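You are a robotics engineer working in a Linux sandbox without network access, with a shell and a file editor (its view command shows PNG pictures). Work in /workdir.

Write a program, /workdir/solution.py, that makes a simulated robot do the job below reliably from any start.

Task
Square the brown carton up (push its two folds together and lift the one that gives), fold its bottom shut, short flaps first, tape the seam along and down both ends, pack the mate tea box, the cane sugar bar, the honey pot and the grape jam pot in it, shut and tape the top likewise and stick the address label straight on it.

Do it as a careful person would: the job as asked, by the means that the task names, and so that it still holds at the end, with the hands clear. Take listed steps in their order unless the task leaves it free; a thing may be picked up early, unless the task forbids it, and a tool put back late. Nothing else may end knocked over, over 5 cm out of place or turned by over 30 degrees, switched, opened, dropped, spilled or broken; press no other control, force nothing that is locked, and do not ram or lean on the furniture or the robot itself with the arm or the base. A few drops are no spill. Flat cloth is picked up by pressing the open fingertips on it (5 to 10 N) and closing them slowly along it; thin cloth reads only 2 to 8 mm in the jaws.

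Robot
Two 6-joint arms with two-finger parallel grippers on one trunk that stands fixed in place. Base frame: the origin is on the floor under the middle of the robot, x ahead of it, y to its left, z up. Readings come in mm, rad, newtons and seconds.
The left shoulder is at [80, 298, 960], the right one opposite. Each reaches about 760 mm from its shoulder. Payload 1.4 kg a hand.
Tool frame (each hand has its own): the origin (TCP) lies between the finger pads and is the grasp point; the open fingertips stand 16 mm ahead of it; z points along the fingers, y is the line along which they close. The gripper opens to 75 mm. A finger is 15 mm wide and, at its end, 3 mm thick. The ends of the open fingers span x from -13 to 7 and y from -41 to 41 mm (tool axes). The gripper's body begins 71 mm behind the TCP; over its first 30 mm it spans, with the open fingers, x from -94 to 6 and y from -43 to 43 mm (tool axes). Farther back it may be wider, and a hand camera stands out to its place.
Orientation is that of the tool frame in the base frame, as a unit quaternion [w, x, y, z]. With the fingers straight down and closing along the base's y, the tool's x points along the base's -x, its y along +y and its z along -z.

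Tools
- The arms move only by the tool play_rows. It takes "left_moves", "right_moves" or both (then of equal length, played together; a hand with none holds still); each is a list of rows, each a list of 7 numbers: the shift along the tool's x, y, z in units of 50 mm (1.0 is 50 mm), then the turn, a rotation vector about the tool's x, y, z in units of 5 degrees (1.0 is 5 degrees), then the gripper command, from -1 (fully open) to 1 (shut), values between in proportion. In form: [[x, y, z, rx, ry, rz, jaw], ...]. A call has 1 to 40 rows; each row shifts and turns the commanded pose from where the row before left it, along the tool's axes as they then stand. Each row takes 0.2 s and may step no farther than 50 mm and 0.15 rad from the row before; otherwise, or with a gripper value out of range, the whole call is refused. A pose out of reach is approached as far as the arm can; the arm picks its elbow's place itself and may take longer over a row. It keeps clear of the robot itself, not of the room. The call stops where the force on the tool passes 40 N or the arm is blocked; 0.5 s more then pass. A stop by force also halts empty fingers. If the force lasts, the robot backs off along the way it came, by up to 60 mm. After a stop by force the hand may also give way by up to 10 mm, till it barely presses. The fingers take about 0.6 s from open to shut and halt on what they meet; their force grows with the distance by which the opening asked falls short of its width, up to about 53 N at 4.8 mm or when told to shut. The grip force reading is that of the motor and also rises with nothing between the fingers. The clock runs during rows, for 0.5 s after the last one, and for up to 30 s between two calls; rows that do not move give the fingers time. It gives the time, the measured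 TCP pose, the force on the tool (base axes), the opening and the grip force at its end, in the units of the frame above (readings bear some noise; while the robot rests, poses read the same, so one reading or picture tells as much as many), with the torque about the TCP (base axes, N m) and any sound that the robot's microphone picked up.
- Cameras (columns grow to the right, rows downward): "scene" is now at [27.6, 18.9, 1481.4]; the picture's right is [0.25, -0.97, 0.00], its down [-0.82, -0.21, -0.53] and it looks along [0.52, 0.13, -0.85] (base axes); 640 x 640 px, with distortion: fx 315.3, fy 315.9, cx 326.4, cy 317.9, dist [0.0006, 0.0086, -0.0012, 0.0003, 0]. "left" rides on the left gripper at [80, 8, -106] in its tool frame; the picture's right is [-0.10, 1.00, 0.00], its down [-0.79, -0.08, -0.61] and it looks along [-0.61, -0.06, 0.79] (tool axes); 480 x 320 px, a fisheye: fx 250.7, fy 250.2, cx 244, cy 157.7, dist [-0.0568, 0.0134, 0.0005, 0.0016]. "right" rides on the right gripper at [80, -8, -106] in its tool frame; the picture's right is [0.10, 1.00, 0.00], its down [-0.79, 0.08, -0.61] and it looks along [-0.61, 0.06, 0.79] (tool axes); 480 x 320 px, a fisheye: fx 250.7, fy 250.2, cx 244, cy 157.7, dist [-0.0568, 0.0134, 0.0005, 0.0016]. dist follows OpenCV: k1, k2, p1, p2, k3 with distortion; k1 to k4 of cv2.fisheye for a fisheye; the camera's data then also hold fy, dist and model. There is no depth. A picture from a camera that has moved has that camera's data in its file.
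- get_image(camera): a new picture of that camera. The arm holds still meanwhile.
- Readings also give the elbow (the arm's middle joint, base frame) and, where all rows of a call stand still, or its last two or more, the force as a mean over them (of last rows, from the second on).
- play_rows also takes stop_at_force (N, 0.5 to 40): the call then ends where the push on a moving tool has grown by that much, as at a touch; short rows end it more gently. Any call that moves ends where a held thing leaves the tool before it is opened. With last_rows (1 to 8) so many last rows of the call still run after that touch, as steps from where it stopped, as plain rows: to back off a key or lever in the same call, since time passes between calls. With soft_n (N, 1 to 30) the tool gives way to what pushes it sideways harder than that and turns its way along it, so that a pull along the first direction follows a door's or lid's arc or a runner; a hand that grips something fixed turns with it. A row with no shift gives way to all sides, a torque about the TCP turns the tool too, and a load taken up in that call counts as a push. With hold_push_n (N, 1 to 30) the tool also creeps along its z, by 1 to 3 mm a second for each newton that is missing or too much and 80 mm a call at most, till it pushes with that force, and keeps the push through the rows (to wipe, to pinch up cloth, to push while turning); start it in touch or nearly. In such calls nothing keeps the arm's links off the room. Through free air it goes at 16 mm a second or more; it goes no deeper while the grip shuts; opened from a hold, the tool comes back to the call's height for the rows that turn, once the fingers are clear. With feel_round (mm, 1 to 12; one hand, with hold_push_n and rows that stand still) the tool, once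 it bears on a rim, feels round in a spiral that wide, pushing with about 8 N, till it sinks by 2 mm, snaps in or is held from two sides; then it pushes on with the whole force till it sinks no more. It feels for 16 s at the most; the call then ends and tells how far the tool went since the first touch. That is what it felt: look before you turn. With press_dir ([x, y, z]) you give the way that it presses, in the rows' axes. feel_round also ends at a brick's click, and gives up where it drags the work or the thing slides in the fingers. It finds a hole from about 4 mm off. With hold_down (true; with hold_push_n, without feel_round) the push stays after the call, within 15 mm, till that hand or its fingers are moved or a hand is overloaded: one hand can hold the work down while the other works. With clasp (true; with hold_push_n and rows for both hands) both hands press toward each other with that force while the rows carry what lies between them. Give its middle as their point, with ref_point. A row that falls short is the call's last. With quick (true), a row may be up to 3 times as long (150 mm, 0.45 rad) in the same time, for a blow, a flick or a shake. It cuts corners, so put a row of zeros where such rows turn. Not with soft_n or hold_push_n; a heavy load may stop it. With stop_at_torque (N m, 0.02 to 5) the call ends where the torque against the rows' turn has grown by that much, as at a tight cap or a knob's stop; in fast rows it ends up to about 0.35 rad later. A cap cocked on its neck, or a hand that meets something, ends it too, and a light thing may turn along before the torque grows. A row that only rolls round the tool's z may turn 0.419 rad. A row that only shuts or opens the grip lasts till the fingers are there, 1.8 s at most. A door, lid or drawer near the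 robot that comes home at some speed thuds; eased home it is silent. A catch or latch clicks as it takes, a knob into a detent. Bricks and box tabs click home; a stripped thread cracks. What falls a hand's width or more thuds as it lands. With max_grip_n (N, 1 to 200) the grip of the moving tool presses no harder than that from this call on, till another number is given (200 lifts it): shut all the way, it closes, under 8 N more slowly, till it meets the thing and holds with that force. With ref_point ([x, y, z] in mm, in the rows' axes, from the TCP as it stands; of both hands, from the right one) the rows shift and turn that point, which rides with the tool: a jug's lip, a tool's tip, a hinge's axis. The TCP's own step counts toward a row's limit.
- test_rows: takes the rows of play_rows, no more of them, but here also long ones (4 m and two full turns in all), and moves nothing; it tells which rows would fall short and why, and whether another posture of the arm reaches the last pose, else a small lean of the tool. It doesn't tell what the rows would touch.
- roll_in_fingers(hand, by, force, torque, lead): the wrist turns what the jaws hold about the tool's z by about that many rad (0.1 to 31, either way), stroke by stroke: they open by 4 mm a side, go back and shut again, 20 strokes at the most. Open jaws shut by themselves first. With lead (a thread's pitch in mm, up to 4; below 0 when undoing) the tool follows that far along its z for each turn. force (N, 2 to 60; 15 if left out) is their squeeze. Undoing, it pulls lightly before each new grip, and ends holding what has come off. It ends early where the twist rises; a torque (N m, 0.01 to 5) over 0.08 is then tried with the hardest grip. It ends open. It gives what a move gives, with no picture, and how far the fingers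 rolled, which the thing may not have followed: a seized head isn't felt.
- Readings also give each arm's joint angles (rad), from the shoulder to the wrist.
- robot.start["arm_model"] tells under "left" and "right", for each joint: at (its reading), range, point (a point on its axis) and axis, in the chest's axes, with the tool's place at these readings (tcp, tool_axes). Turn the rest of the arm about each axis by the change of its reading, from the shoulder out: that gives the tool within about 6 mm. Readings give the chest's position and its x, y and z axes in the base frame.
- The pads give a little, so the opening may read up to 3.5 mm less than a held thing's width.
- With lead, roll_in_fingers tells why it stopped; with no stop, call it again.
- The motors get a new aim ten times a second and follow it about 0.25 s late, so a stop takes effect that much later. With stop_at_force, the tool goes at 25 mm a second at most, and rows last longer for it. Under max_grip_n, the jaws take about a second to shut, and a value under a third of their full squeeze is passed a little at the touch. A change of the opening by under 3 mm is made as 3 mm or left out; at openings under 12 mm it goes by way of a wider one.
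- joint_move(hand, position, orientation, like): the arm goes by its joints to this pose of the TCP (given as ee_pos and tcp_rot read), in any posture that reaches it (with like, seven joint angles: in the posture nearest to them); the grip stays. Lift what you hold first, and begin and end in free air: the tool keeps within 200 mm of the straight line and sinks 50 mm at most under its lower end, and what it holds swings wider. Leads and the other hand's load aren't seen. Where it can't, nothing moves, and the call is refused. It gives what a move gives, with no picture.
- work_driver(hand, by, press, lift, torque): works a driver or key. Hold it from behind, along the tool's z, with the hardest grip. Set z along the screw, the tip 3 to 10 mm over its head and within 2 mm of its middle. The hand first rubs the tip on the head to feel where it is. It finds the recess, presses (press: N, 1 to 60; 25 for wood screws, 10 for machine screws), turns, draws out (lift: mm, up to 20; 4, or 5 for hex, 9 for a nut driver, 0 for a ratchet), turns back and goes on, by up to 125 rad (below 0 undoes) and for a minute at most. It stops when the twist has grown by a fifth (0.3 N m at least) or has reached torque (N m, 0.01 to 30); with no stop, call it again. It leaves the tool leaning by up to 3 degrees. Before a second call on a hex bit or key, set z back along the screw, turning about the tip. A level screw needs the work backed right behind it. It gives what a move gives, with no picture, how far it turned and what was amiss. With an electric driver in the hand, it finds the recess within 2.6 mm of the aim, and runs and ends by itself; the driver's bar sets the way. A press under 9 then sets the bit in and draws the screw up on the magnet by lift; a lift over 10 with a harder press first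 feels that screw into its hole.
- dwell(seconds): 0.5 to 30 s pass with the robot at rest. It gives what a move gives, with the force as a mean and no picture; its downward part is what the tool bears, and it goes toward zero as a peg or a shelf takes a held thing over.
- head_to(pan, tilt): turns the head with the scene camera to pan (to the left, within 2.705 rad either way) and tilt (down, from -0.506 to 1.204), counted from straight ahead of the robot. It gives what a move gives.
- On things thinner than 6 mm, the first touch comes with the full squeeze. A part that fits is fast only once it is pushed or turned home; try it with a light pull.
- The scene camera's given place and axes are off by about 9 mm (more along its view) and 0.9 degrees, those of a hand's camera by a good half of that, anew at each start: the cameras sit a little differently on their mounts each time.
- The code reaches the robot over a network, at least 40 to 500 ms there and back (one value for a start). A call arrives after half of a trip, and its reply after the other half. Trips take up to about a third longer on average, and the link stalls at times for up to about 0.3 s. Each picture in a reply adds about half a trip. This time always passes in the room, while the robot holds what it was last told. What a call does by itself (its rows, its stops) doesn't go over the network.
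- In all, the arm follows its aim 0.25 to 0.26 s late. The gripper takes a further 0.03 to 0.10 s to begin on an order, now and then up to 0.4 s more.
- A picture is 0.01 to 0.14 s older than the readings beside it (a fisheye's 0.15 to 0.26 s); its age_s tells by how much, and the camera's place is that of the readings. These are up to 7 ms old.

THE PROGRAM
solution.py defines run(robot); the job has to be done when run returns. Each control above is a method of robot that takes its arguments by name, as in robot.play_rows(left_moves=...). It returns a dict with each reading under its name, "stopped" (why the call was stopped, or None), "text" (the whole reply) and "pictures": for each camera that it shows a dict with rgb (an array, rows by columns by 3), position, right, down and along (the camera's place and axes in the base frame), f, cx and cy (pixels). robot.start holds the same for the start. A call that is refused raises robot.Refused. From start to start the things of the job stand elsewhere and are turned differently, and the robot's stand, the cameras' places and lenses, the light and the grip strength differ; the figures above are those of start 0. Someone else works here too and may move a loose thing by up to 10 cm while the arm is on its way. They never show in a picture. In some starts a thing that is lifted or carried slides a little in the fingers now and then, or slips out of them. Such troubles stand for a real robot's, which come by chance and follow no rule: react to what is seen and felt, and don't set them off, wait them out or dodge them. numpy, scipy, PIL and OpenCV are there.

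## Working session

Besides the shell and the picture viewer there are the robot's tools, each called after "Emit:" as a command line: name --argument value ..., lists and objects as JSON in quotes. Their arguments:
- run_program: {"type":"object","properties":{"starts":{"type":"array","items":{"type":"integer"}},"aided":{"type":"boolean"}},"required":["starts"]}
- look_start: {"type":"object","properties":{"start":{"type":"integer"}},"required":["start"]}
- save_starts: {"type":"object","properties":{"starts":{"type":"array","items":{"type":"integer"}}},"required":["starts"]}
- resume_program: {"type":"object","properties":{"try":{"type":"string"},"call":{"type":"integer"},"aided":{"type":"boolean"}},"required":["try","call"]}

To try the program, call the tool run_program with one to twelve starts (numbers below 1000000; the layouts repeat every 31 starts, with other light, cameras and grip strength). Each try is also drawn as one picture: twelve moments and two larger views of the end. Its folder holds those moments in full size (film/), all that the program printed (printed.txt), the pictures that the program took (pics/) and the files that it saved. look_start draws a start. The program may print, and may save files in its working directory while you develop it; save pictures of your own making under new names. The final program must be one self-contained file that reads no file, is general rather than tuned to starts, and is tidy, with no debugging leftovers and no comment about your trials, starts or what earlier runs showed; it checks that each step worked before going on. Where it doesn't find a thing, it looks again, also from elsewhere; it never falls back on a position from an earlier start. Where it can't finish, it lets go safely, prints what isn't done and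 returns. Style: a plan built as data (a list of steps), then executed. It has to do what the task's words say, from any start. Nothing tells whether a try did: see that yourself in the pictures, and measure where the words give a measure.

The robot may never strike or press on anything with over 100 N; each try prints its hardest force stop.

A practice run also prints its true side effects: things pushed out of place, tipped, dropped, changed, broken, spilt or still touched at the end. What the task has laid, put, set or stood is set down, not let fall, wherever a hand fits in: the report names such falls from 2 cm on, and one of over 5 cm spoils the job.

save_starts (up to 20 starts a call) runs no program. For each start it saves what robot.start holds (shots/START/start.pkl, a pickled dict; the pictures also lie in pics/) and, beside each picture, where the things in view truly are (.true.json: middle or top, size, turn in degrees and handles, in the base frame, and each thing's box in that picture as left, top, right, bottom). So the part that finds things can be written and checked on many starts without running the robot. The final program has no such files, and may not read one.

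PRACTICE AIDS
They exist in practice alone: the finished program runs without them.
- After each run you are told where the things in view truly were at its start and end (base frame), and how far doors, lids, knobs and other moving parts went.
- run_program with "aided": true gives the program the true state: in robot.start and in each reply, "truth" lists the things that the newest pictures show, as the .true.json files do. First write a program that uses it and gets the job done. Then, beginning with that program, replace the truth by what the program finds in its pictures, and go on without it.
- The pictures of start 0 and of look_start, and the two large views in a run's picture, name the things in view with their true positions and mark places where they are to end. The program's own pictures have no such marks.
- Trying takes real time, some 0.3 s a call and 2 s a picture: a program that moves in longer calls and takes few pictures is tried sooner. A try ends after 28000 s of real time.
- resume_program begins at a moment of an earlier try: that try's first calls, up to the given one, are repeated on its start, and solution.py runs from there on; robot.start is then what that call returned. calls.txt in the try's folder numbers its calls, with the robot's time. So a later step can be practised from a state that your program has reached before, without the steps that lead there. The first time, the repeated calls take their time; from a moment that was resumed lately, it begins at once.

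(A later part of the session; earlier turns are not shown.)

View /workdir/v/m1.png

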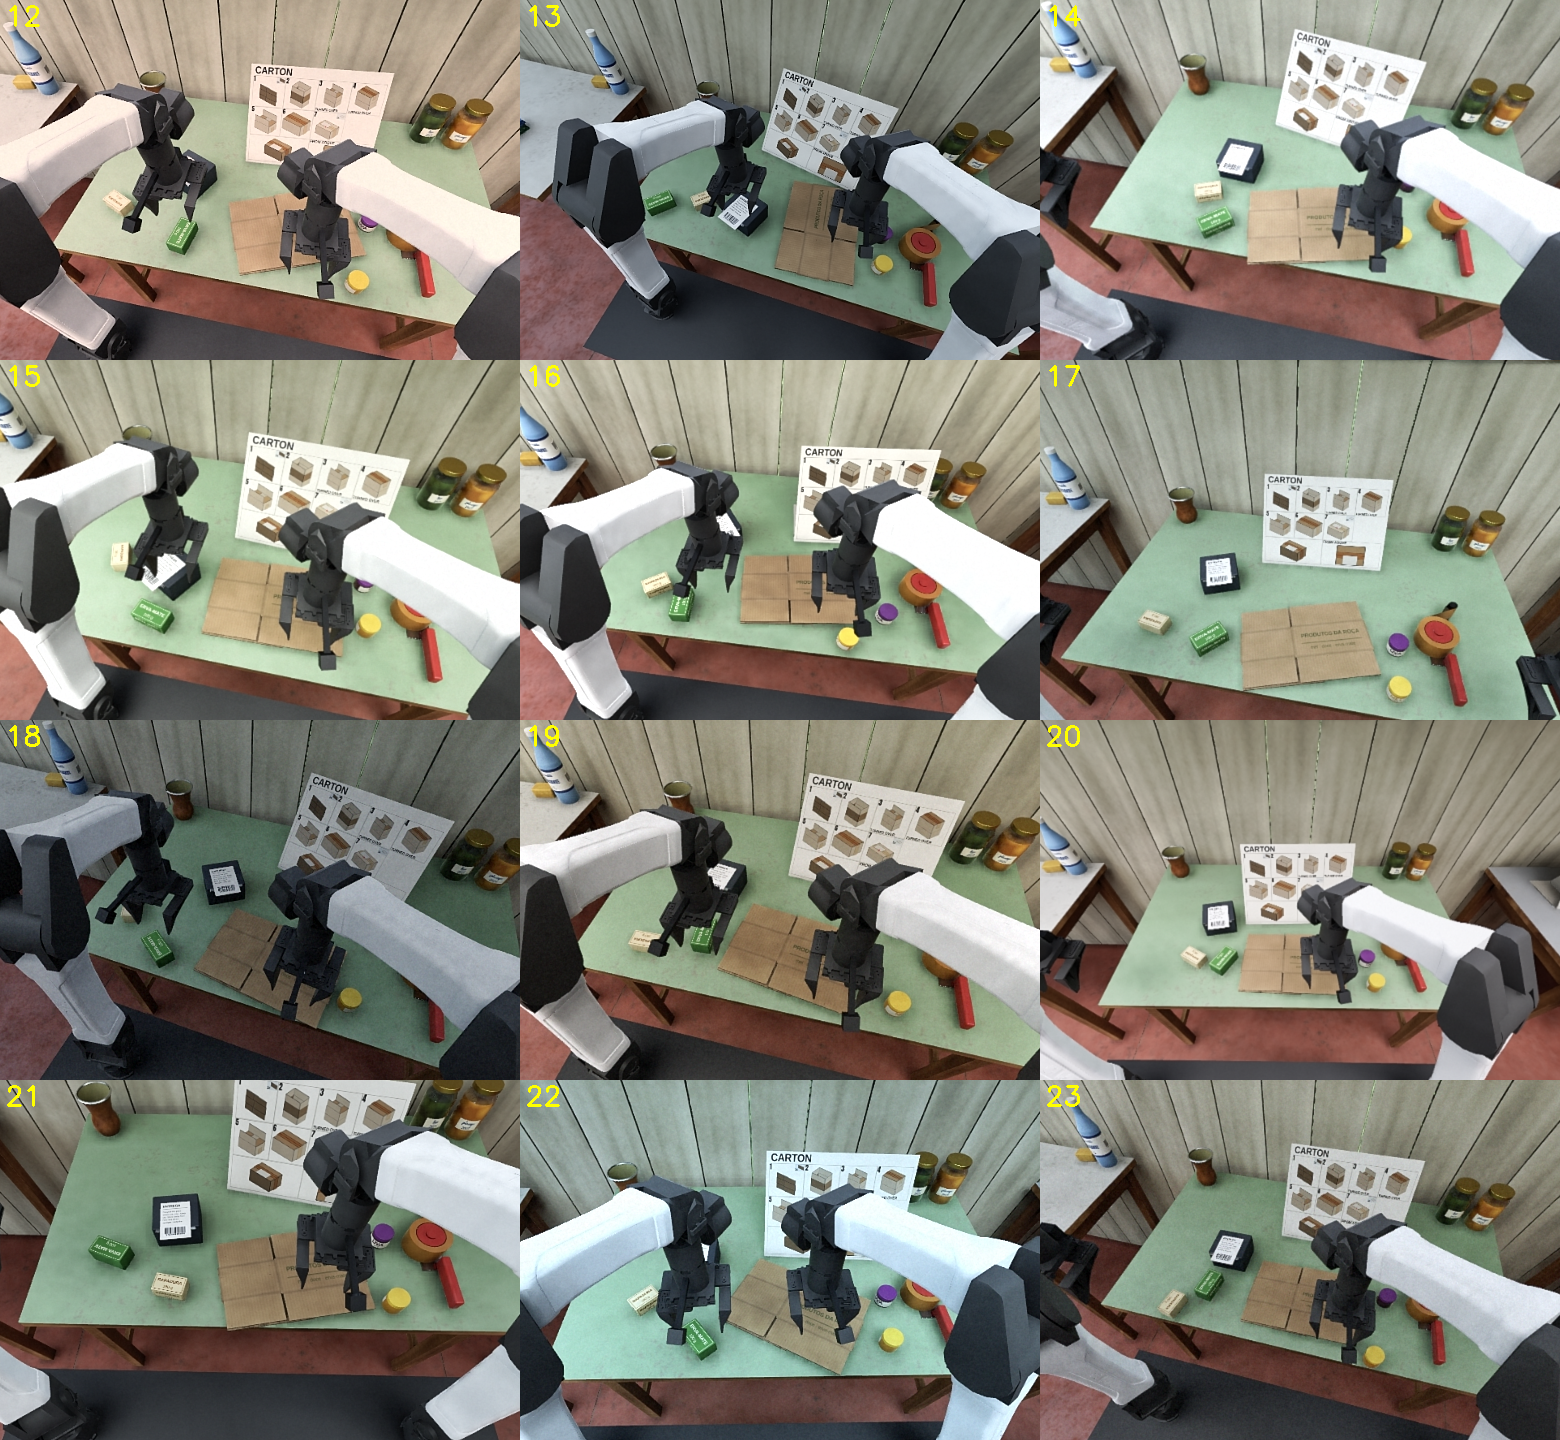

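```bash
cd /workdir; cat > dev/kin0.py <<'EOF'
import pickle,numpy as np
from scipy.spatial.transform import Rotation as Ro
np.set_printoptions(precision=2,suppress=True,linewidth=160)
def load(i): return pickle.load(open(f'/workdir/shots/{i}/start.pkl','rb'))
def zero(m,q):
    pts=[np.array(p,float) for p in m['point']]; ax=[np.array(a,float) for a in m['axis']]
    tcp=np.array(m['tcp'],float); R=np.array(m['tool_axes']).T
    for j in range(7):
        if j==2: continue
        r=Ro.from_rotvec(ax[j]/np.linalg.norm(ax[j])*(q[j]-m['at'][j])).as_matrix()
        for k in range(j+1,7):
            pts[k]=pts[j]+r@(pts[k]-pts[j]); ax[k]=r@ax[k]
        tcp=pts[j]+r@(tcp-pts[j]); R=r@R
    return np.array(pts),np.array(ax),tcp,R
for i in [0,5]:
  for h in ['left','right']:
    s=load(i); m=s['arm_model'][h]
    p,a,t,R=zero(m,[0,0,0,np.pi/2,0,np.pi/2,0])
    print(i,h); print(np.hstack([p,a])); print(t); print(R)
for i in range(31):
    s=load(i); print(i,s['chest position'],s['left_ee_pos'],s['left_tcp_rot'],s['right_ee_pos'],s['right_tcp_rot'],s['head pan, tilt'],s['pictures']['scene']['f'],s['pictures']['left']['f'])
EOF
python3 dev/kin0.py
```

```text
0 left
[[ 60.   300.   -40.9    0.     0.    -1.  ]
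 [ 79.99 299.96   0.     0.     1.     0.  ]
 [ 79.99 299.96   0.     0.     0.     0.  ]
 [ 79.97 299.92 264.01   0.     1.     0.  ]
 [324.93 299.94 324.02   0.     1.    -0.  ]
 [398.93 299.96 363.61  -0.    -0.     1.  ]
 [434.26 300.   324.07  -1.     0.    -0.  ]]
[565.25 299.98 280.08]
[[ 0.  0.  1.]
 [ 0.  1. -0.]
 [-1.  0.  0.]]
0 right
[[  60.   -300.    -40.9     0.      0.      1.  ]
 [  80.02 -299.99    0.      0.      1.      0.  ]
 [  80.02 -299.99    0.      0.      0.      0.  ]
 [  80.05 -300.01  263.96    0.      1.      0.  ]
 [ 325.05 -300.    323.94    0.      1.      0.  ]
 [ 399.07 -300.04  363.4    -0.     -0.     -1.  ]
 [ 434.38 -299.97  323.93    1.     -0.     -0.  ]]
[ 565.34 -300.06  279.94]
[[-0. -0.  1.]
 [-0.  1. -0.]
 [-1. -0. -0.]]
5 left
[[ 60.   300.   -40.9    0.     0.    -1.  ]
 [ 79.97 300.     0.     0.     1.     0.  ]
 [ 79.97 300.     0.     0.     0.     0.  ]
 [ 79.97 299.99 263.99   0.     1.     0.  ]
 [325.   300.   324.03   0.     1.     0.  ]
 [399.   300.03 363.51   0.    -0.     1.  ]
 [434.32 299.94 324.04  -1.     0.    -0.  ]]
[565.35 299.97 280.05]
[[ 0.  0.  1.]
 [ 0.  1. -0.]
 [-1.  0.  0.]]
5 right
[[  60.   -300.    -40.9     0.      0.      1.  ]
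 [  80.04 -299.95   -0.     -0.      1.      0.  ]
 [  80.04 -299.95   -0.      0.      0.      0.  ]
 [  80.   -299.98  263.99   -0.      1.     -0.  ]
 [ 325.01 -299.91  323.94   -0.      1.     -0.  ]
 [ 399.05 -299.99  363.47   -0.     -0.     -1.  ]
 [ 434.32 -299.99  323.99    1.     -0.     -0.  ]]
[ 565.3  -299.92  279.95]
[[-0.  0.  1.]
 [-0.  1. -0.]
 [-1. -0. -0.]]
0 [-0.0, 0.0, 959.9] [279.1, 274.0, 992.3] [-0.012, 0.0, 1.0, -0.003] [268.9, -34.0, 954.8] [-0.005, -0.009, 1.0, -0.011] [0.251, 1.007] 315.3 250.7
1 [0.0, 0.0, 960.1] [312.2, 115.7, 976.7] [0.0, 0.002, 1.0, -0.004] [304.0, -138.3, 992.0] [0.0, 0.001, 1.0, 0.002] [-0.017, 0.991] 305.5 250.7
2 [0.2, -0.1, 960.2] [203.8, 516.0, 1001.5] [-0.004, -0.002, 1.0, 0.006] [273.6, -27.7, 954.8] [0.005, 0.001, 1.0, -0.001] [0.283, 1.035] 253.2 250.7
3 [0.1, 0.1, 959.9] [213.8, 509.1, 1012.6] [-0.003, -0.001, 1.0, 0.013] [268.4, -55.1, 955.2] [0.004, -0.002, 1.0, 0.001] [0.264, 1.018] 326.9 250.7
4 [-0.2, 0.1, 960.1] [317.2, 534.9, 956.1] [-0.001, 0.0, 1.0, 0.01] [336.2, -514.8, 955.3] [0.001, 0.001, 1.0, -0.012] [0.077, 0.92] 257.8 250.7
5 [-0.1, 0.1, 960.0] [330.4, 521.4, 955.4] [0.003, -0.001, 1.0, 0.01] [323.3, -528.2, 954.5] [-0.001, 0.002, 1.0, -0.01] [-0.122, 0.859] 283.1 250.7
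6 [-0.0, -0.0, 960.0] [318.6, 233.6, 1005.4] [0.002, -0.001, 1.0, -0.002] [270.2, -34.0, 955.9] [-0.001, -0.001, 1.0, 0.004] [0.215, 0.951] 252.9 250.7
7 [-0.0, -0.1, 960.1] [269.6, 455.7, 953.8] [-0.001, -0.002, 1.0, 0.006] [287.7, -169.6, 983.2] [0.0, 0.001, 1.0, 0.004] [-0.021, 1.018] 289.5 250.7
8 [-0.2, 0.1, 960.1] [343.8, 499.9, 954.9] [0.0, -0.001, 1.0, 0.011] [334.9, -210.3, 955.6] [0.003, 0.001, 1.0, 0.004] [-0.112, 0.909] 294.8 250.7
9 [-0.1, -0.0, 960.0] [242.5, 490.5, 954.2] [0.002, -0.002, 1.0, 0.004] [263.8, -71.5, 1016.7] [0.002, 0.004, 1.0, 0.004] [0.112, 0.92] 303.4 250.7
10 [0.0, -0.2, 960.1] [240.1, 488.3, 1021.7] [0.001, 0.0, 1.0, 0.009] [260.6, -80.0, 996.5] [0.0, -0.001, 1.0, 0.004] [0.065, 1.114] 242.2 250.7
11 [-0.1, 0.0, 960.0] [307.1, 551.0, 956.2] [0.003, -0.001, 1.0, 0.007] [306.4, -130.4, 954.9] [-0.002, -0.001, 1.0, 0.002] [-0.017, 1.056] 289.3 250.7
12 [0.2, -0.1, 960.1] [337.1, 246.3, 981.7] [0.0, 0.0, 1.0, -0.004] [270.1, -49.2, 955.5] [0.006, 0.0, 1.0, 0.003] [0.209, 1.021] 286.7 250.7
13 [0.1, -0.0, 959.9] [332.1, 207.3, 955.4] [-0.012, 0.001, 1.0, 0.005] [323.7, -88.2, 955.6] [0.006, -0.001, 1.0, 0.002] [0.325, 1.059] 241.4 250.7
14 [-0.0, -0.1, 960.1] [225.0, 498.3, 1027.2] [-0.003, -0.003, 1.0, 0.01] [322.9, -81.9, 955.0] [-0.002, -0.002, 1.0, 0.002] [0.204, 1.028] 294.1 250.7
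15 [-0.2, -0.0, 960.0] [350.6, 235.5, 955.0] [0.001, 0.0, 1.0, -0.003] [265.8, -58.8, 955.9] [-0.001, 0.0, 1.0, 0.004] [0.185, 1.023] 310.2 250.7
16 [-0.0, -0.2, 959.8] [351.7, 178.6, 955.7] [-0.001, 0.0, 1.0, -0.003] [313.3, -110.4, 982.8] [-0.004, -0.001, 1.0, -0.001] [0.119, 0.998] 276.0 250.7
17 [0.0, 0.0, 960.1] [257.1, 589.4, 956.2] [-0.003, -0.001, 1.0, 0.011] [295.0, -403.9, 952.6] [-0.005, 0.001, 1.0, -0.009] [0.183, 0.824] 307.4 250.7
18 [-0.1, -0.1, 960.0] [327.9, 351.5, 955.2] [0.002, 0.003, 1.0, -0.002] [271.4, 16.8, 955.9] [-0.002, -0.003, 1.0, 0.004] [0.326, 1.0] 300.6 250.7
19 [-0.0, -0.0, 960.0] [319.4, 231.8, 955.3] [0.002, 0.0, 1.0, -0.004] [268.0, -51.3, 955.8] [-0.001, 0.0, 1.0, 0.004] [0.227, 0.997] 301.4 250.7
20 [0.1, 0.2, 959.8] [302.4, 554.5, 956.5] [0.002, -0.001, 1.0, 0.008] [321.6, -92.9, 955.5] [0.003, -0.002, 1.0, 0.0] [0.007, 0.937] 242.8 250.7
21 [0.0, -0.0, 959.9] [331.2, 520.1, 955.3] [-0.001, -0.001, 1.0, 0.011] [304.5, -136.7, 955.5] [-0.001, 0.001, 1.0, 0.003] [0.023, 1.138] 316.9 250.7
22 [0.0, 0.0, 960.0] [312.5, 116.4, 977.4] [0.001, 0.002, 1.0, -0.006] [320.2, -102.7, 955.5] [0.008, -0.001, 1.0, 0.003] [-0.024, 0.995] 301.4 250.7
23 [-0.1, 0.1, 960.0] [198.7, 522.5, 1022.8] [0.006, -0.001, 1.0, 0.004] [271.5, -27.5, 955.6] [0.0, -0.001, 1.0, 0.005] [0.264, 1.037] 257.0 250.7
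24 [0.1, 0.0, 959.9] [351.2, 172.8, 955.1] [-0.012, 0.001, 1.0, 0.01] [318.2, -104.0, 976.5] [0.003, -0.002, 1.0, -0.001] [0.044, 0.965] 260.6 250.7
25 [0.0, 0.0, 960.0] [356.1, 170.1, 955.5] [0.0, 0.0, 1.0, -0.003] [319.0, -97.0, 955.5] [0.0, -0.001, 1.0, 0.003] [0.086, 0.969] 329.3 250.7
26 [0.1, 0.1, 960.0] [361.5, 366.3, 955.3] [0.001, 0.004, 1.0, 0.003] [270.0, 35.7, 955.0] [-0.003, -0.002, 1.0, 0.003] [0.326, 1.047] 251.0 250.7
27 [-0.0, -0.0, 960.0] [272.5, 449.6, 1020.0] [0.002, -0.003, 1.0, 0.01] [250.8, -478.4, 954.7] [-0.004, 0.001, 1.0, -0.004] [-0.068, 0.85] 249.0 250.7
28 [0.0, -0.2, 960.1] [226.4, 494.8, 1027.3] [-0.003, -0.002, 1.0, 0.012] [269.5, -47.0, 955.3] [0.002, 0.0, 1.0, 0.0] [0.136, 0.824] 326.0 250.7
29 [-0.1, -0.0, 960.0] [271.7, 449.8, 1019.2] [-0.001, -0.002, 1.0, 0.011] [253.7, -480.2, 983.6] [0.003, 0.004, 1.0, -0.006] [-0.127, 0.899] 318.9 250.7
30 [0.1, -0.1, 960.0] [347.9, 187.3, 955.5] [0.0, 0.0, 1.0, 0.003] [358.6, -165.1, 955.2] [0.001, 0.0, 1.0, 0.004] [-0.044, 0.887] 279.4 250.7
```

```bash
cd /workdir; cat > dev/base0.py <<'EOF'
import numpy as np, cv2, pickle, time
from scipy.spatial.transform import Rotation as Ro
np.set_printoptions(precision=1,suppress=True,linewidth=160)
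def q2R(q): return Ro.from_quat([q[1],q[2],q[3],q[0]]).as_matrix()
def R2q(R):
    q=Ro.from_matrix(R).as_quat(); return [q[3],q[0],q[1],q[2]]
def rv(v): return Ro.from_rotvec(v).as_matrix()
def Rx(a): return rv([a,0,0])
def Ry(a): return rv([0,a,0])
def Rz(a): return rv([0,0,a])
DOWN=np.diag([-1.,1,-1])
D=np.pi/180
class Bot:
    def __init__(s,robot):
        s.r=robot; s.last=robot.start; s.cmd={}; s.jaw={'left':-1,'right':-1}
        for h in('left','right'): s.cmd[h]=s.pose(h)
    def pose(s,h): return np.array(s.last[h+'_ee_pos'],float),q2R(s.last[h+'_tcp_rot'])
    def rows(s,h,p,R,step=30,jaw=None):
        p0,R0=s.cmd[h]; p=np.array(p,float)
        w=Ro.from_matrix(R0.T@R).as_rotvec()
        n=int(max(1,np.ceil(np.linalg.norm(p-p0)/step),np.ceil(np.linalg.norm(w)/0.12)))
        if jaw is not None: s.jaw[h]=jaw
        out=[]
        for k in range(n):
            Rk=R0@rv(w*k/n)
            out.append([*(Rk.T@(p-p0)/n/50),*(w/n/(5*D)),s.jaw[h]])
        s.cmd[h]=(p,R)
        return [[float(x) for x in r] for r in out]
    def go(s,h,p,R,step=30,jaw=None,**kw):
        s.last=s.r.play_rows(**{h+'_moves':s.rows(h,p,R,step,jaw)},**kw)
        pm,Rm=s.pose(h)
        print(h,'cmd',np.array(p),'err',pm-p,'rot',Ro.from_matrix(Rm@R.T).as_rotvec()/D,'F',s.last[h+'_ft_force'],'t',s.last['time_s'],s.last['stopped'],list(s.last.get('pictures',{})))
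        return s.last
EOF
cat dev/base0.py > solution.py; cat >> solution.py <<'EOF'
def run(robot):
    b=Bot(robot)
    print([m for m in dir(robot) if not m.startswith('_')])
    print(robot.start['truth'])
    r=b.go('right',[400,-330,960],DOWN); print(r['text']); print(r.keys())
    for k in range(3):
        r=b.go('right',[400,-330,960],DOWN)
    r=b.go('right',[520,-330,900],DOWN)
    r=robot.get_image('right'); print(r['text']); print(r.keys())
    r=b.go('right',[620,-330,900],DOWN)
    robot.get_image('right')
    r=b.go('right',[640,-330,850],Ry(10*D)@DOWN)
    robot.get_image('right')
    robot.get_image('scene')
    r=b.go('right',[560,-230,880],Rz(-60*D)@DOWN)
    robot.get_image('right')
    r=b.go('right',[560,-130,1000],Ry(-45*D)@DOWN)
    r=b.go('right',[700,-50,950],Ry(-40*D)@DOWN)
    robot.get_image('right')
    robot.get_image('scene')
    r=b.go('left',[620,360,930],DOWN)
    robot.get_image('left')
    r=b.go('left',[560,340,860],Ry(-30*D)@DOWN)
    robot.get_image('left')
    r=robot.test_rows(left_moves=[[0,0,2,0,0,0,-1],[0,0,10,0,0,0,-1]]); print(r)
    r=robot.dwell(1); print(r['text'])
EOF
```

```text
(no output)
```

Emit:
run_program --starts '[17]' --aided true

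```text
start 17: the program crashed; ended at 5 s after 5 calls; force stops 0; side effects: none; picture: runs/003_start17/film.png
truly, at the start (base frame, mm): brown carton middle [502.0, 126.0, 742.0], turned -73.0 degrees; mate tea box middle [474.0, 324.0, 761.0], turned -43.0 degrees; brown carton inside top [460.0, 113.0, 818.0], turned -73.0 degrees; cane sugar bar middle [500.0, 505.0, 758.0], turned 80.0 degrees; honey pot middle [414.0, -195.0, 763.0], turned -102.0 degrees; grape jam pot middle [546.0, -199.0, 763.0], turned -103.0 degrees; address label middle [688.0, 361.0, 815.0], turned -68.0 degrees; red tape gun middle [553.0, -316.0, 769.0], turned 2.0 degrees; brown carton right bottom flap middle [475.0, -75.0, 744.0], turned to -0.0 degrees (shut 90.0, open 0.0); brown carton back bottom flap middle [461.0, -43.0, 751.0], turned to 0.0 degrees (shut 90.0, open 0.0)
truly, at the end (base frame, mm): brown carton middle [502.0, 126.0, 742.0], turned -73.0 degrees; mate tea box middle [474.0, 324.0, 761.0], turned -43.0 degrees; brown carton inside top [460.0, 113.0, 818.0], turned -73.0 degrees; cane sugar bar middle [500.0, 505.0, 758.0], turned 80.0 degrees; honey pot middle [414.0, -195.0, 763.0], turned -102.0 degrees; grape jam pot middle [546.0, -199.0, 763.0], turned -103.0 degrees; address label middle [688.0, 361.0, 815.0], turned -68.0 degrees; red tape gun middle [553.0, -316.0, 769.0], turned 2.0 degrees; brown carton right bottom flap middle [475.0, -75.0, 744.0], turned to -0.0 degrees (shut 90.0, open 0.0); brown carton right wall middle [556.0, -51.0, 744.0], turned to 2.0 degrees (shut 90.0, open 0.0); brown carton back bottom flap middle [461.0, -43.0, 751.0], turned to 0.0 degrees (shut 90.0, open 0.0); brown carton back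 wall middle [546.0, -17.0, 751.0], turned to 178.0 degrees (shut 90.0, open 0.0); brown carton right top flap middle [637.0, -26.0, 744.0], turned to -0.0 degrees (shut 90.0, open 0.0); brown carton back top flap middle [631.0, 9.0, 751.0], turned to 0.0 degrees (shut 90.0, open 0.0)
truly, parts that move: brown carton right bottom flap turns from 90 (shut) to 0 (open) degrees: -0 at the start, -0 to -0 on the way, -0 at the end; brown carton back bottom flap turns from 90 (shut) to 0 (open) degrees: 0 at the start, 0 to 0 on the way, 0 at the end; brown carton back wall turns from 90 (shut) to 0 (open) degrees: 178 at the start, 178 to 178 on the way, 178 at the end; brown carton back top flap turns from 90 (shut) to 0 (open) degrees: 0 at the start, 0 to 0 on the way, 0 at the end; brown carton right wall turns from 90 (shut) to 0 (open) degrees: 2 at the start, 2 to 2 on the way, 2 at the end; brown carton right top flap turns from 90 (shut) to 0 (open) degrees: -0 at the start, -0 to -0 on the way, -0 at the end
11.0, -64.0, 744.0], 'now': -0.0, 'shut_open': [90.0, 0.0]}, {'name': 'brown carton back bottom flap', 'centre': [461.0, -43.0, 751.0], 'handles': [[443.0, -86.0, 751.0]], 'moves': 'turns', 'axis': [0.29, -0.96, 0.0], 'pivot': [497.0, -32.0, 751.0], 'now': 0.0, 'shut_open': [90.0, 0.0]}]
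right cmd [ 400 -330  960] err [-1.2 -3.5  1.8] rot [ 0.   0.1 -0.1] F [-1.8, 0.4, -2.5] t 1.6 None []
time_s: 1.6
left_ee_pos: [257.0, 589.5, 956.2]
left_tcp_rot: [-0.003, -0.001, 1.0, 0.011]
left_ft_force: [0.1, -1.1, -1.0]
left_torque: [-0.01, 0.02, 0.01]
left_gripper_width: 75.0
left_grasp_force: 0.2
left_joint angles: [-0.869, 0.396, 0.0, 1.445, 1.288, 1.59, -0.866]
left_elbow: [139.0, 393.1, 1204.0]
right_ee_pos: [398.8, -333.5, 961.8]
right_tcp_rot: [-0.001, 0.001, 1.0, 0.0]
right_ft_force: [-1.8, 0.4, -2.5]
right_torque: [-0.06, -0.01, 0.0]
right_gripper_width: 75.0
right_grasp_force: 0.1
right_joint angles: [-0.087, 0.44, 0.0, 1.36, 1.344, 1.571, -0.086]
right_elbow: [192.0, -312.0, 1198.9]
right joints allow a turn about the tool's z of: [2.269, -1.92]
chest position: [0.0, 0.0, 960.1]
chest axes: [[1.0, 0.0, 0.0], [0.0, 1.0, 0.0], [0.0, 0.0, 1.0]]
head pan, tilt: [0.183, 0.824]
dict_keys(['stopped', 'text', 'time_s', 'left_ee_pos', 'left_tcp_rot', 'left_ft_force', 'left_torque', 'left_gripper_width', 'left_grasp_force', 'left_joint angles', 'left_elbow', 'right_ee_pos', 'right_tcp_rot', 'right_ft_force', 'right_torque', 'right_gripper_width', 'right_grasp_force', 'right_joint angles', 'right_elbow', "right joints allow a turn about the tool's z of", 'chest position', 'chest axes', 'head pan, tilt', 'truth', 'pictures'])
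right cmd [ 400 -330  960] err [-0.7 -3.   1.5] rot [-0.1  0.   0. ] F [-0.8, 0.7, 0.3] t 2.4 None []
right cmd [ 400 -330  960] err [-0.7 -3.   1.5] rot [-0.1  0.   0. ] F [-0.9, -0.2, -0.8] t 3.2 None []
right cmd [ 400 -330  960] err [-0.7 -3.   1.5] rot [-0.1  0.   0. ] F [-1.4, 0.6, -0.9] t 3.9 None []
right cmd [ 520 -330  900] err [-8.8 -1.4  5.6] rot [-0.2 -0.7  0.2] F [-4.7, 0.4, -0.8] t 5.5 None []
Traceback (most recent call last):
  File "solution.py", line 42, in run
    r=robot.get_image('right'); print(r['text']); print(r.keys())
TypeError: Robot.__getattr__.<locals>.call() takes 0 positional arguments but 1 was given
```

```bash
cd /workdir; sed -i "s/get_image('/get_image(camera='/; s/dwell(1)/dwell(seconds=1)/; /robot.start\['truth'\]/d; s/r=b.go('right',\[400,-330,960\],DOWN); print.*/r=b.go('right',[400,-330,960],DOWN)/" solution.py
```

```text
(no output)
```

Emit:
run_program --starts '[17]' --aided true

```text
start 17: the program ran to its end; ended at 20 s after 23 calls; force stops 0; side effects: none; picture: runs/004_start17/film.png
truly, at the start (base frame, mm): brown carton middle [502.0, 126.0, 742.0], turned -73.0 degrees; mate tea box middle [474.0, 324.0, 761.0], turned -43.0 degrees; brown carton inside top [460.0, 113.0, 818.0], turned -73.0 degrees; cane sugar bar middle [500.0, 505.0, 758.0], turned 80.0 degrees; honey pot middle [414.0, -195.0, 763.0], turned -102.0 degrees; grape jam pot middle [546.0, -199.0, 763.0], turned -103.0 degrees; address label middle [688.0, 361.0, 815.0], turned -68.0 degrees; red tape gun middle [553.0, -316.0, 769.0], turned 2.0 degrees; brown carton right bottom flap middle [475.0, -75.0, 744.0], turned to -0.0 degrees (shut 90.0, open 0.0); brown carton back bottom flap middle [461.0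, -43.0, 751.0], turned to 0.0 degrees (shut 90.0, open 0.0)
truly, at the end (base frame, mm): brown carton middle [502.0, 126.0, 742.0], turned -73.0 degrees; mate tea box middle [474.0, 324.0, 761.0], turned -43.0 degrees; brown carton inside top [460.0, 113.0, 818.0], turned -73.0 degrees; cane sugar bar middle [500.0, 505.0, 758.0], turned 80.0 degrees; honey pot middle [414.0, -195.0, 763.0], turned -102.0 degrees; grape jam pot middle [546.0, -199.0, 763.0], turned -103.0 degrees; address label middle [688.0, 361.0, 815.0], turned -68.0 degrees; brown carton back wall middle [546.0, -17.0, 751.0], turned to 178.0 degrees (shut 90.0, open 0.0); brown carton back bottom flap middle [461.0, -43.0, 751.0], turned to 0.0 degrees (shut 90.0, open 0.0); brown carton back top flap middle [631.0, 9.0, 751.0], turned to 0.0 degrees (shut 90.0, open 0.0); brown carton left wall middle [492.0, 160.0, 748.0], turned to 2.0 degrees (shut 90.0, open 0.0); brown carton left bottom flap middle [411.0, 135.0, 748.0], turned to 0.0 degrees (shut 90.0, open 0.0); brown carton front bottom flap middle [417.0, 101.0, 742.0], turned to 0.0 degrees (shut 90.0, open 0.0); brown carton left top flap middle [573.0, 185.0, 748.0], turned to 0.0 degrees (shut 90.0, open 0.0); brown carton front top flap middle [587.0, 152.0, 742.0], turned to 0.0 degrees (shut 90.0, open 0.0); label feeder middle [712.0, 371.0, 777.0], turned -68.0 degrees
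truly, parts that move: brown carton right bottom flap turns from 90 (shut) to 0 (open) degrees: -0 at the start, -0 to -0 on the way, -0 at the end; brown carton back bottom flap turns from 90 (shut) to 0 (open) degrees: 0 at the start, 0 to 0 on the way, 0 at the end; brown carton back wall turns from 90 (shut) to 0 (open) degrees: 178 at the start, 178 to 178 on the way, 178 at the end; brown carton back top flap turns from 90 (shut) to 0 (open) degrees: 0 at the start, 0 to 0 on the way, 0 at the end; brown carton right wall turns from 90 (shut) to 0 (open) degrees: 2 at the start, 2 to 2 on the way, 2 at the end; brown carton right top flap turns from 90 (shut) to 0 (open) degrees: -0 at the start, -0 to -0 on the way, -0 at the end; brown carton front bottom flap turns from 90 (shut) to 0 (open) degrees: 0 at the start, 0 to 0 on the way, 0 at the end; brown carton left bottom flap turns from 90 (shut) to 0 (open) degrees: 0 at the start, 0 to 0 on the way, 0 at the end
back bottom flap', 'centre': [461.0, -43.0, 751.0], 'handles': [[443.0, -86.0, 751.0]], 'moves': 'turns', 'axis': [0.29, -0.96, 0.0], 'pivot': [497.0, -32.0, 751.0], 'now': 0.0, 'shut_open': [90.0, 0.0]}, {'name': 'brown carton back top flap', 'centre': [631.0, 9.0, 751.0], 'handles': [[659.0, 17.0, 751.0]], 'moves': 'turns', 'axis': [-0.29, 0.96, 0.0], 'pivot': [594.0, -2.0, 751.0], 'now': 0.0, 'shut_open': [90.0, 0.0]}, {'name': 'brown carton left wall', 'centre': [492.0, 160.0, 748.0], 'moves': 'turns', 'axis': [-0.96, -0.29, 0.0], 'pivot': [514.0, 88.0, 749.0], 'now': 2.0, 'shut_open': [90.0, 0.0]}, {'name': 'brown carton left bottom flap', 'centre': [411.0, 135.0, 748.0], 'handles': [[389.0, 104.0, 749.0]], 'moves': 'turns', 'axis': [0.29, -0.96, 0.03], 'pivot': [447.0, 146.0, 748.0], 'now': 0.0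, 'shut_open': [90.0, 0.0]}, {'name': 'brown carton front bottom flap', 'centre': [417.0, 101.0, 742.0], 'handles': [[378.0, 126.0, 742.0]], 'moves': 'turns', 'axis': [-0.29, 0.96, 0.0], 'pivot': [454.0, 112.0, 742.0], 'now': 0.0, 'shut_open': [90.0, 0.0]}, {'name': 'brown carton left top flap', 'centre': [573.0, 185.0, 748.0], 'handles': [[602.0, 193.0, 748.0]], 'moves': 'turns', 'axis': [-0.29, 0.96, -0.03], 'pivot': [537.0, 174.0, 748.0], 'now': 0.0, 'shut_open': [90.0, 0.0]}, {'name': 'brown carton front top flap', 'centre': [587.0, 152.0, 742.0], 'handles': [[616.0, 161.0, 742.0]], 'moves': 'turns', 'axis': [0.29, -0.96, 0.0], 'pivot': [551.0, 141.0, 742.0], 'now': 0.0, 'shut_open': [90.0, 0.0]}, {'name': 'label feeder', 'centre': [712.0, 371.0, 777.0], 'size': [120.0, 118.0, 75.0], 'yaw': -68.0, 'tilt': 0, 'foot_top_z': [740.0, 815.0]}], 'pictures': {}}
time_s: 20.1
left_ee_pos: [399.0, 442.9, 868.4]
left_tcp_rot: [0.255, -0.001, 0.967, 0.006]
left_ft_force: [1.3, 0.0, 0.0]
left_mean force: [1.04, 0.18, 0.07]
left_torque: [0.02, 0.04, 0.02]
left_gripper_width: 75.0
left_grasp_force: 0.0
left_joint angles: [-0.447, 0.192, 0.0, 2.108, 0.363, 1.365, -0.396]
left_elbow: [123.1, 330.1, 1218.9]
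right_ee_pos: [553.5, -51.7, 1010.9]
right_tcp_rot: [0.425, 0.001, 0.905, -0.001]
right_ft_force: [-0.3, -0.4, -0.6]
right_mean force: [-0.41, -0.59, -0.08]
right_torque: [-0.06, -0.04, 0.02]
right_gripper_width: 75.0
right_grasp_force: 0.1
right_joint angles: [0.564, 0.564, 0.0, 1.168, 0.614, 1.997, 0.384]
right_elbow: [196.0, -214.0, 1183.1]
chest position: [0.0, 0.0, 960.1]
chest axes: [[1.0, 0.0, 0.0], [0.0, 1.0, 0.0], [0.0, 0.0, 1.0]]
head pan, tilt: [0.183, 0.824]
```

```bash
cd /workdir; ls -R runs | head -80
```

```text
runs:
003_start17
004_start17

runs/003_start17:
calls.txt
film
film.png
pics
printed.txt
solution.py

runs/003_start17/film:
00_0s.png
01_0s.png
02_0s.png
03_5s.png
04_5s.png
05_5s.png
06_5s.png
07_5s.png
08_5s.png
09_5s.png
10_5s.png
11_5s.png

runs/003_start17/pics:
000_left.json
000_left.png
000_right.json
000_right.png
000_scene.json
000_scene.png

runs/004_start17:
calls.txt
film
film.png
pics
printed.txt
solution.py

runs/004_start17/film:
00_0s.png
01_5s.png
02_5s.png
03_7s.png
04_7s.png
05_12s.png
06_12s.png
07_14s.png
08_14s.png
09_20s.png
10_20s.png
11_20s.png

runs/004_start17/pics:
000_left.json
000_left.png
000_right.json
000_right.png
000_scene.json
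000_scene.png
007_right.json
007_right.png
009_right.json
009_right.png
011_right.json
011_right.png
012_scene.json
012_scene.png
014_right.json
014_right.png
018_right.json
018_right.png
019_scene.json
019_scene.png
021_left.json
021_left.png
023_left.json
```

```bash
cd /workdir; cut -c1-400 runs/004_start17/printed.txt | grep -v "^left_\|^right_\|^chest" | head -50; cat runs/004_start17/calls.txt | cut -c1-200 | head -30
```

```text
['Refused', 'start']
right cmd [ 400 -330  960] err [-1.6 -3.1  1.6] rot [-0.3 -0.2 -0.1] F [-4.1, 0.2, -2.4] t 1.6 None []
right cmd [ 400 -330  960] err [-1.1 -3.3  1.7] rot [-0.3 -0.3 -0.1] F [-1.7, 0.2, -1.2] t 2.3 None []
right cmd [ 400 -330  960] err [-1.1 -3.3  1.7] rot [-0.3 -0.3 -0.1] F [-1.1, -0.3, -0.8] t 3.1 None []
right cmd [ 400 -330  960] err [-1.1 -3.3  1.7] rot [-0.3 -0.3 -0.1] F [-1.6, 0.5, -1.0] t 3.8 None []
right cmd [ 520 -330  900] err [-8.3 -1.6  5.2] rot [-0.3 -0.5  0. ] F [-5.0, -0.7, -0.7] t 5.4 None []
taken
dict_keys(['stopped', 'text', 'taken', 'truth', 'pictures'])
right cmd [ 620 -330  900] err [-107.5   -1.2    3.6] rot [ 0.  -0.3  0.1] F [4.7, -0.4, 1.2] t 6.2 None []
right cmd [ 640 -330  850] err [-128.8   -0.2   48.9] rot [-0.1 -9.7  0.1] F [-1.8, -0.1, 0.8] t 7.0 None []
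right cmd [ 560 -230  880] err [-131.9    0.3   32.7] rot [ 0.3 -9.3  0.2] F [1.3, 0.3, -0.4] t 9.6 None []
right cmd [ 560 -130 1000] err [-152.7    0.2   31.1] rot [ 0.  -9.5 -0.1] F [3.5, 1.6, 1.9] t 12.4 None []
right cmd [700 -50 950] err [-146.8   -1.6   60.2] rot [ -0.1 -10.3  -0. ] F [-4.6, -2.7, -1.1] t 14.2 None []
left cmd [620 360 930] err [-162.4  100.3   12.7] rot [ 0.6 -0.3 -0.2] F [-4.2, -1.3, -0.7] t 16.7 None []
left cmd [560 340 860] err [-160.7  103.     8.8] rot [0.6 0.3 0.1] F [2.9, 0.5, 0.3] t 18.5 None []
{'stopped': None, 'text': 'left hand would fall short: row 2 (row 2: the arm is stretched; short by 182.0 mm and 0.0 rad; no clear posture reaches the last pose from here)', 'left hand would fall short': 'row 2 (row 2: the arm is stretched; short by 182.0 mm and 0.0 rad; no clear posture reaches the last pose from here)', 'truth': [{'name': 'brown carton', 'centre': [502.0, 126.0, 742.0], 'size': 
time_s: 20.1
head pan, tilt: [0.183, 0.824]
1 1.6 s play_rows
2 2.3 s play_rows
3 3.1 s play_rows
4 3.8 s play_rows
5 5.4 s play_rows
6 5.4 s get_image
7 6.2 s play_rows
8 6.3 s get_image
9 7.0 s play_rows
10 7.1 s get_image
11 7.2 s get_image
12 9.6 s play_rows
13 9.6 s get_image
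14 12.4 s play_rows
15 14.2 s play_rows
16 14.2 s get_image
17 14.3 s get_image
18 16.7 s play_rows
19 16.8 s get_image
20 18.5 s play_rows
21 18.5 s get_image
22 18.6 s test_rows
23 20.1 s dwell
```

View /workdir/runs/004_start17/film.png

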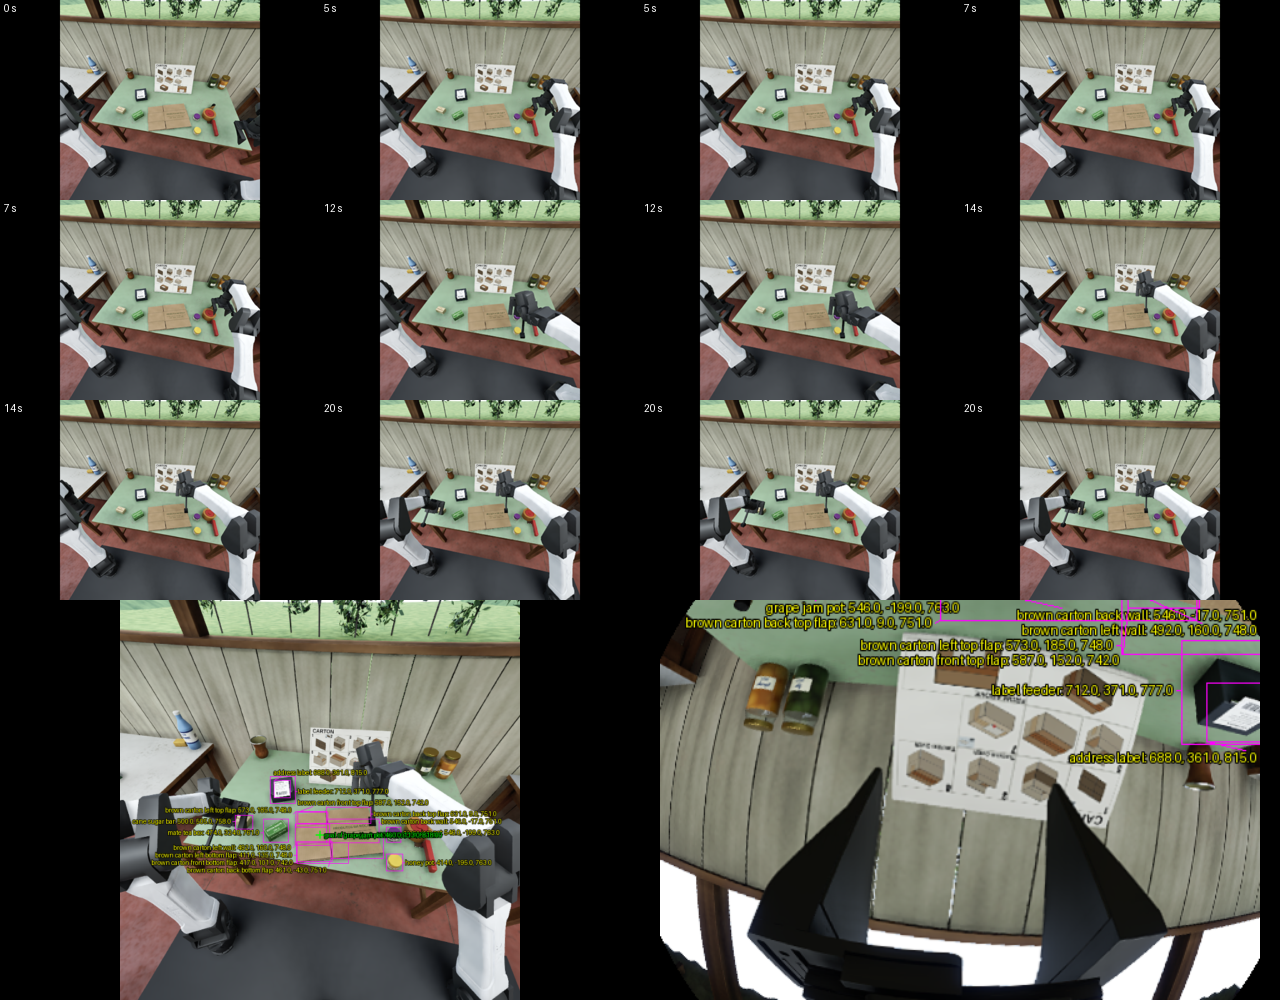

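```bash
cd /workdir; cat > dev/show.py <<'EOF'
#!/usr/bin/env python3
"""show.py out cols scale file[:x0,y0,x1,y1] ...   montage"""
import sys,cv2,numpy as np,os
out,cols,sc=sys.argv[1],int(sys.argv[2]),float(sys.argv[3])
ims=[]
for a in sys.argv[4:]:
    f,_,c=a.partition(':'); im=cv2.imread(f)
    if im is None: print('missing',f); continue
    if c:
        x0,y0,x1,y1=map(int,c.split(',')); im=im[y0:y1,x0:x1]
    elif os.environ.get('CROP') and im.shape[0]==im.shape[1]:
        x0,y0,x1,y1=map(int,os.environ['CROP'].split(',')); im=im[y0:y1,x0:x1]
    if os.environ.get('ROT') and ('left' in f or 'right' in f): im=im[::-1,::-1]
    s=sc if sc<20 else sc/im.shape[1]
    im=cv2.resize(im,None,fx=s,fy=s,interpolation=cv2.INTER_CUBIC if s>1 else cv2.INTER_AREA)
    if os.environ.get('G'): im=(255*(im/255.)**float(os.environ['G'])).astype(np.uint8)
    cv2.putText(im,os.path.basename(f)[:-4],(3,14),0,0.5,(0,255,255),1)
    ims.append(im)
H=max(i.shape[0] for i in ims); W=max(i.shape[1] for i in ims)
rows=(len(ims)+cols-1)//cols
M=np.zeros((H*rows,W*cols,3),np.uint8)
for k,i in enumerate(ims): M[k//cols*H:k//cols*H+i.shape[0],k%cols*W:k%cols*W+i.shape[1]]=i
cv2.imwrite('/workdir/v/'+out+'.png',M); print(M.shape)
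EOF
chmod +x dev/show.py; P=runs/004_start17/pics; ROT=1 dev/show.py a 2 1.6 $P/007_right.png $P/014_right.png $P/018_right.png $P/023_left.png
```

```text
(1024, 1536, 3)
```

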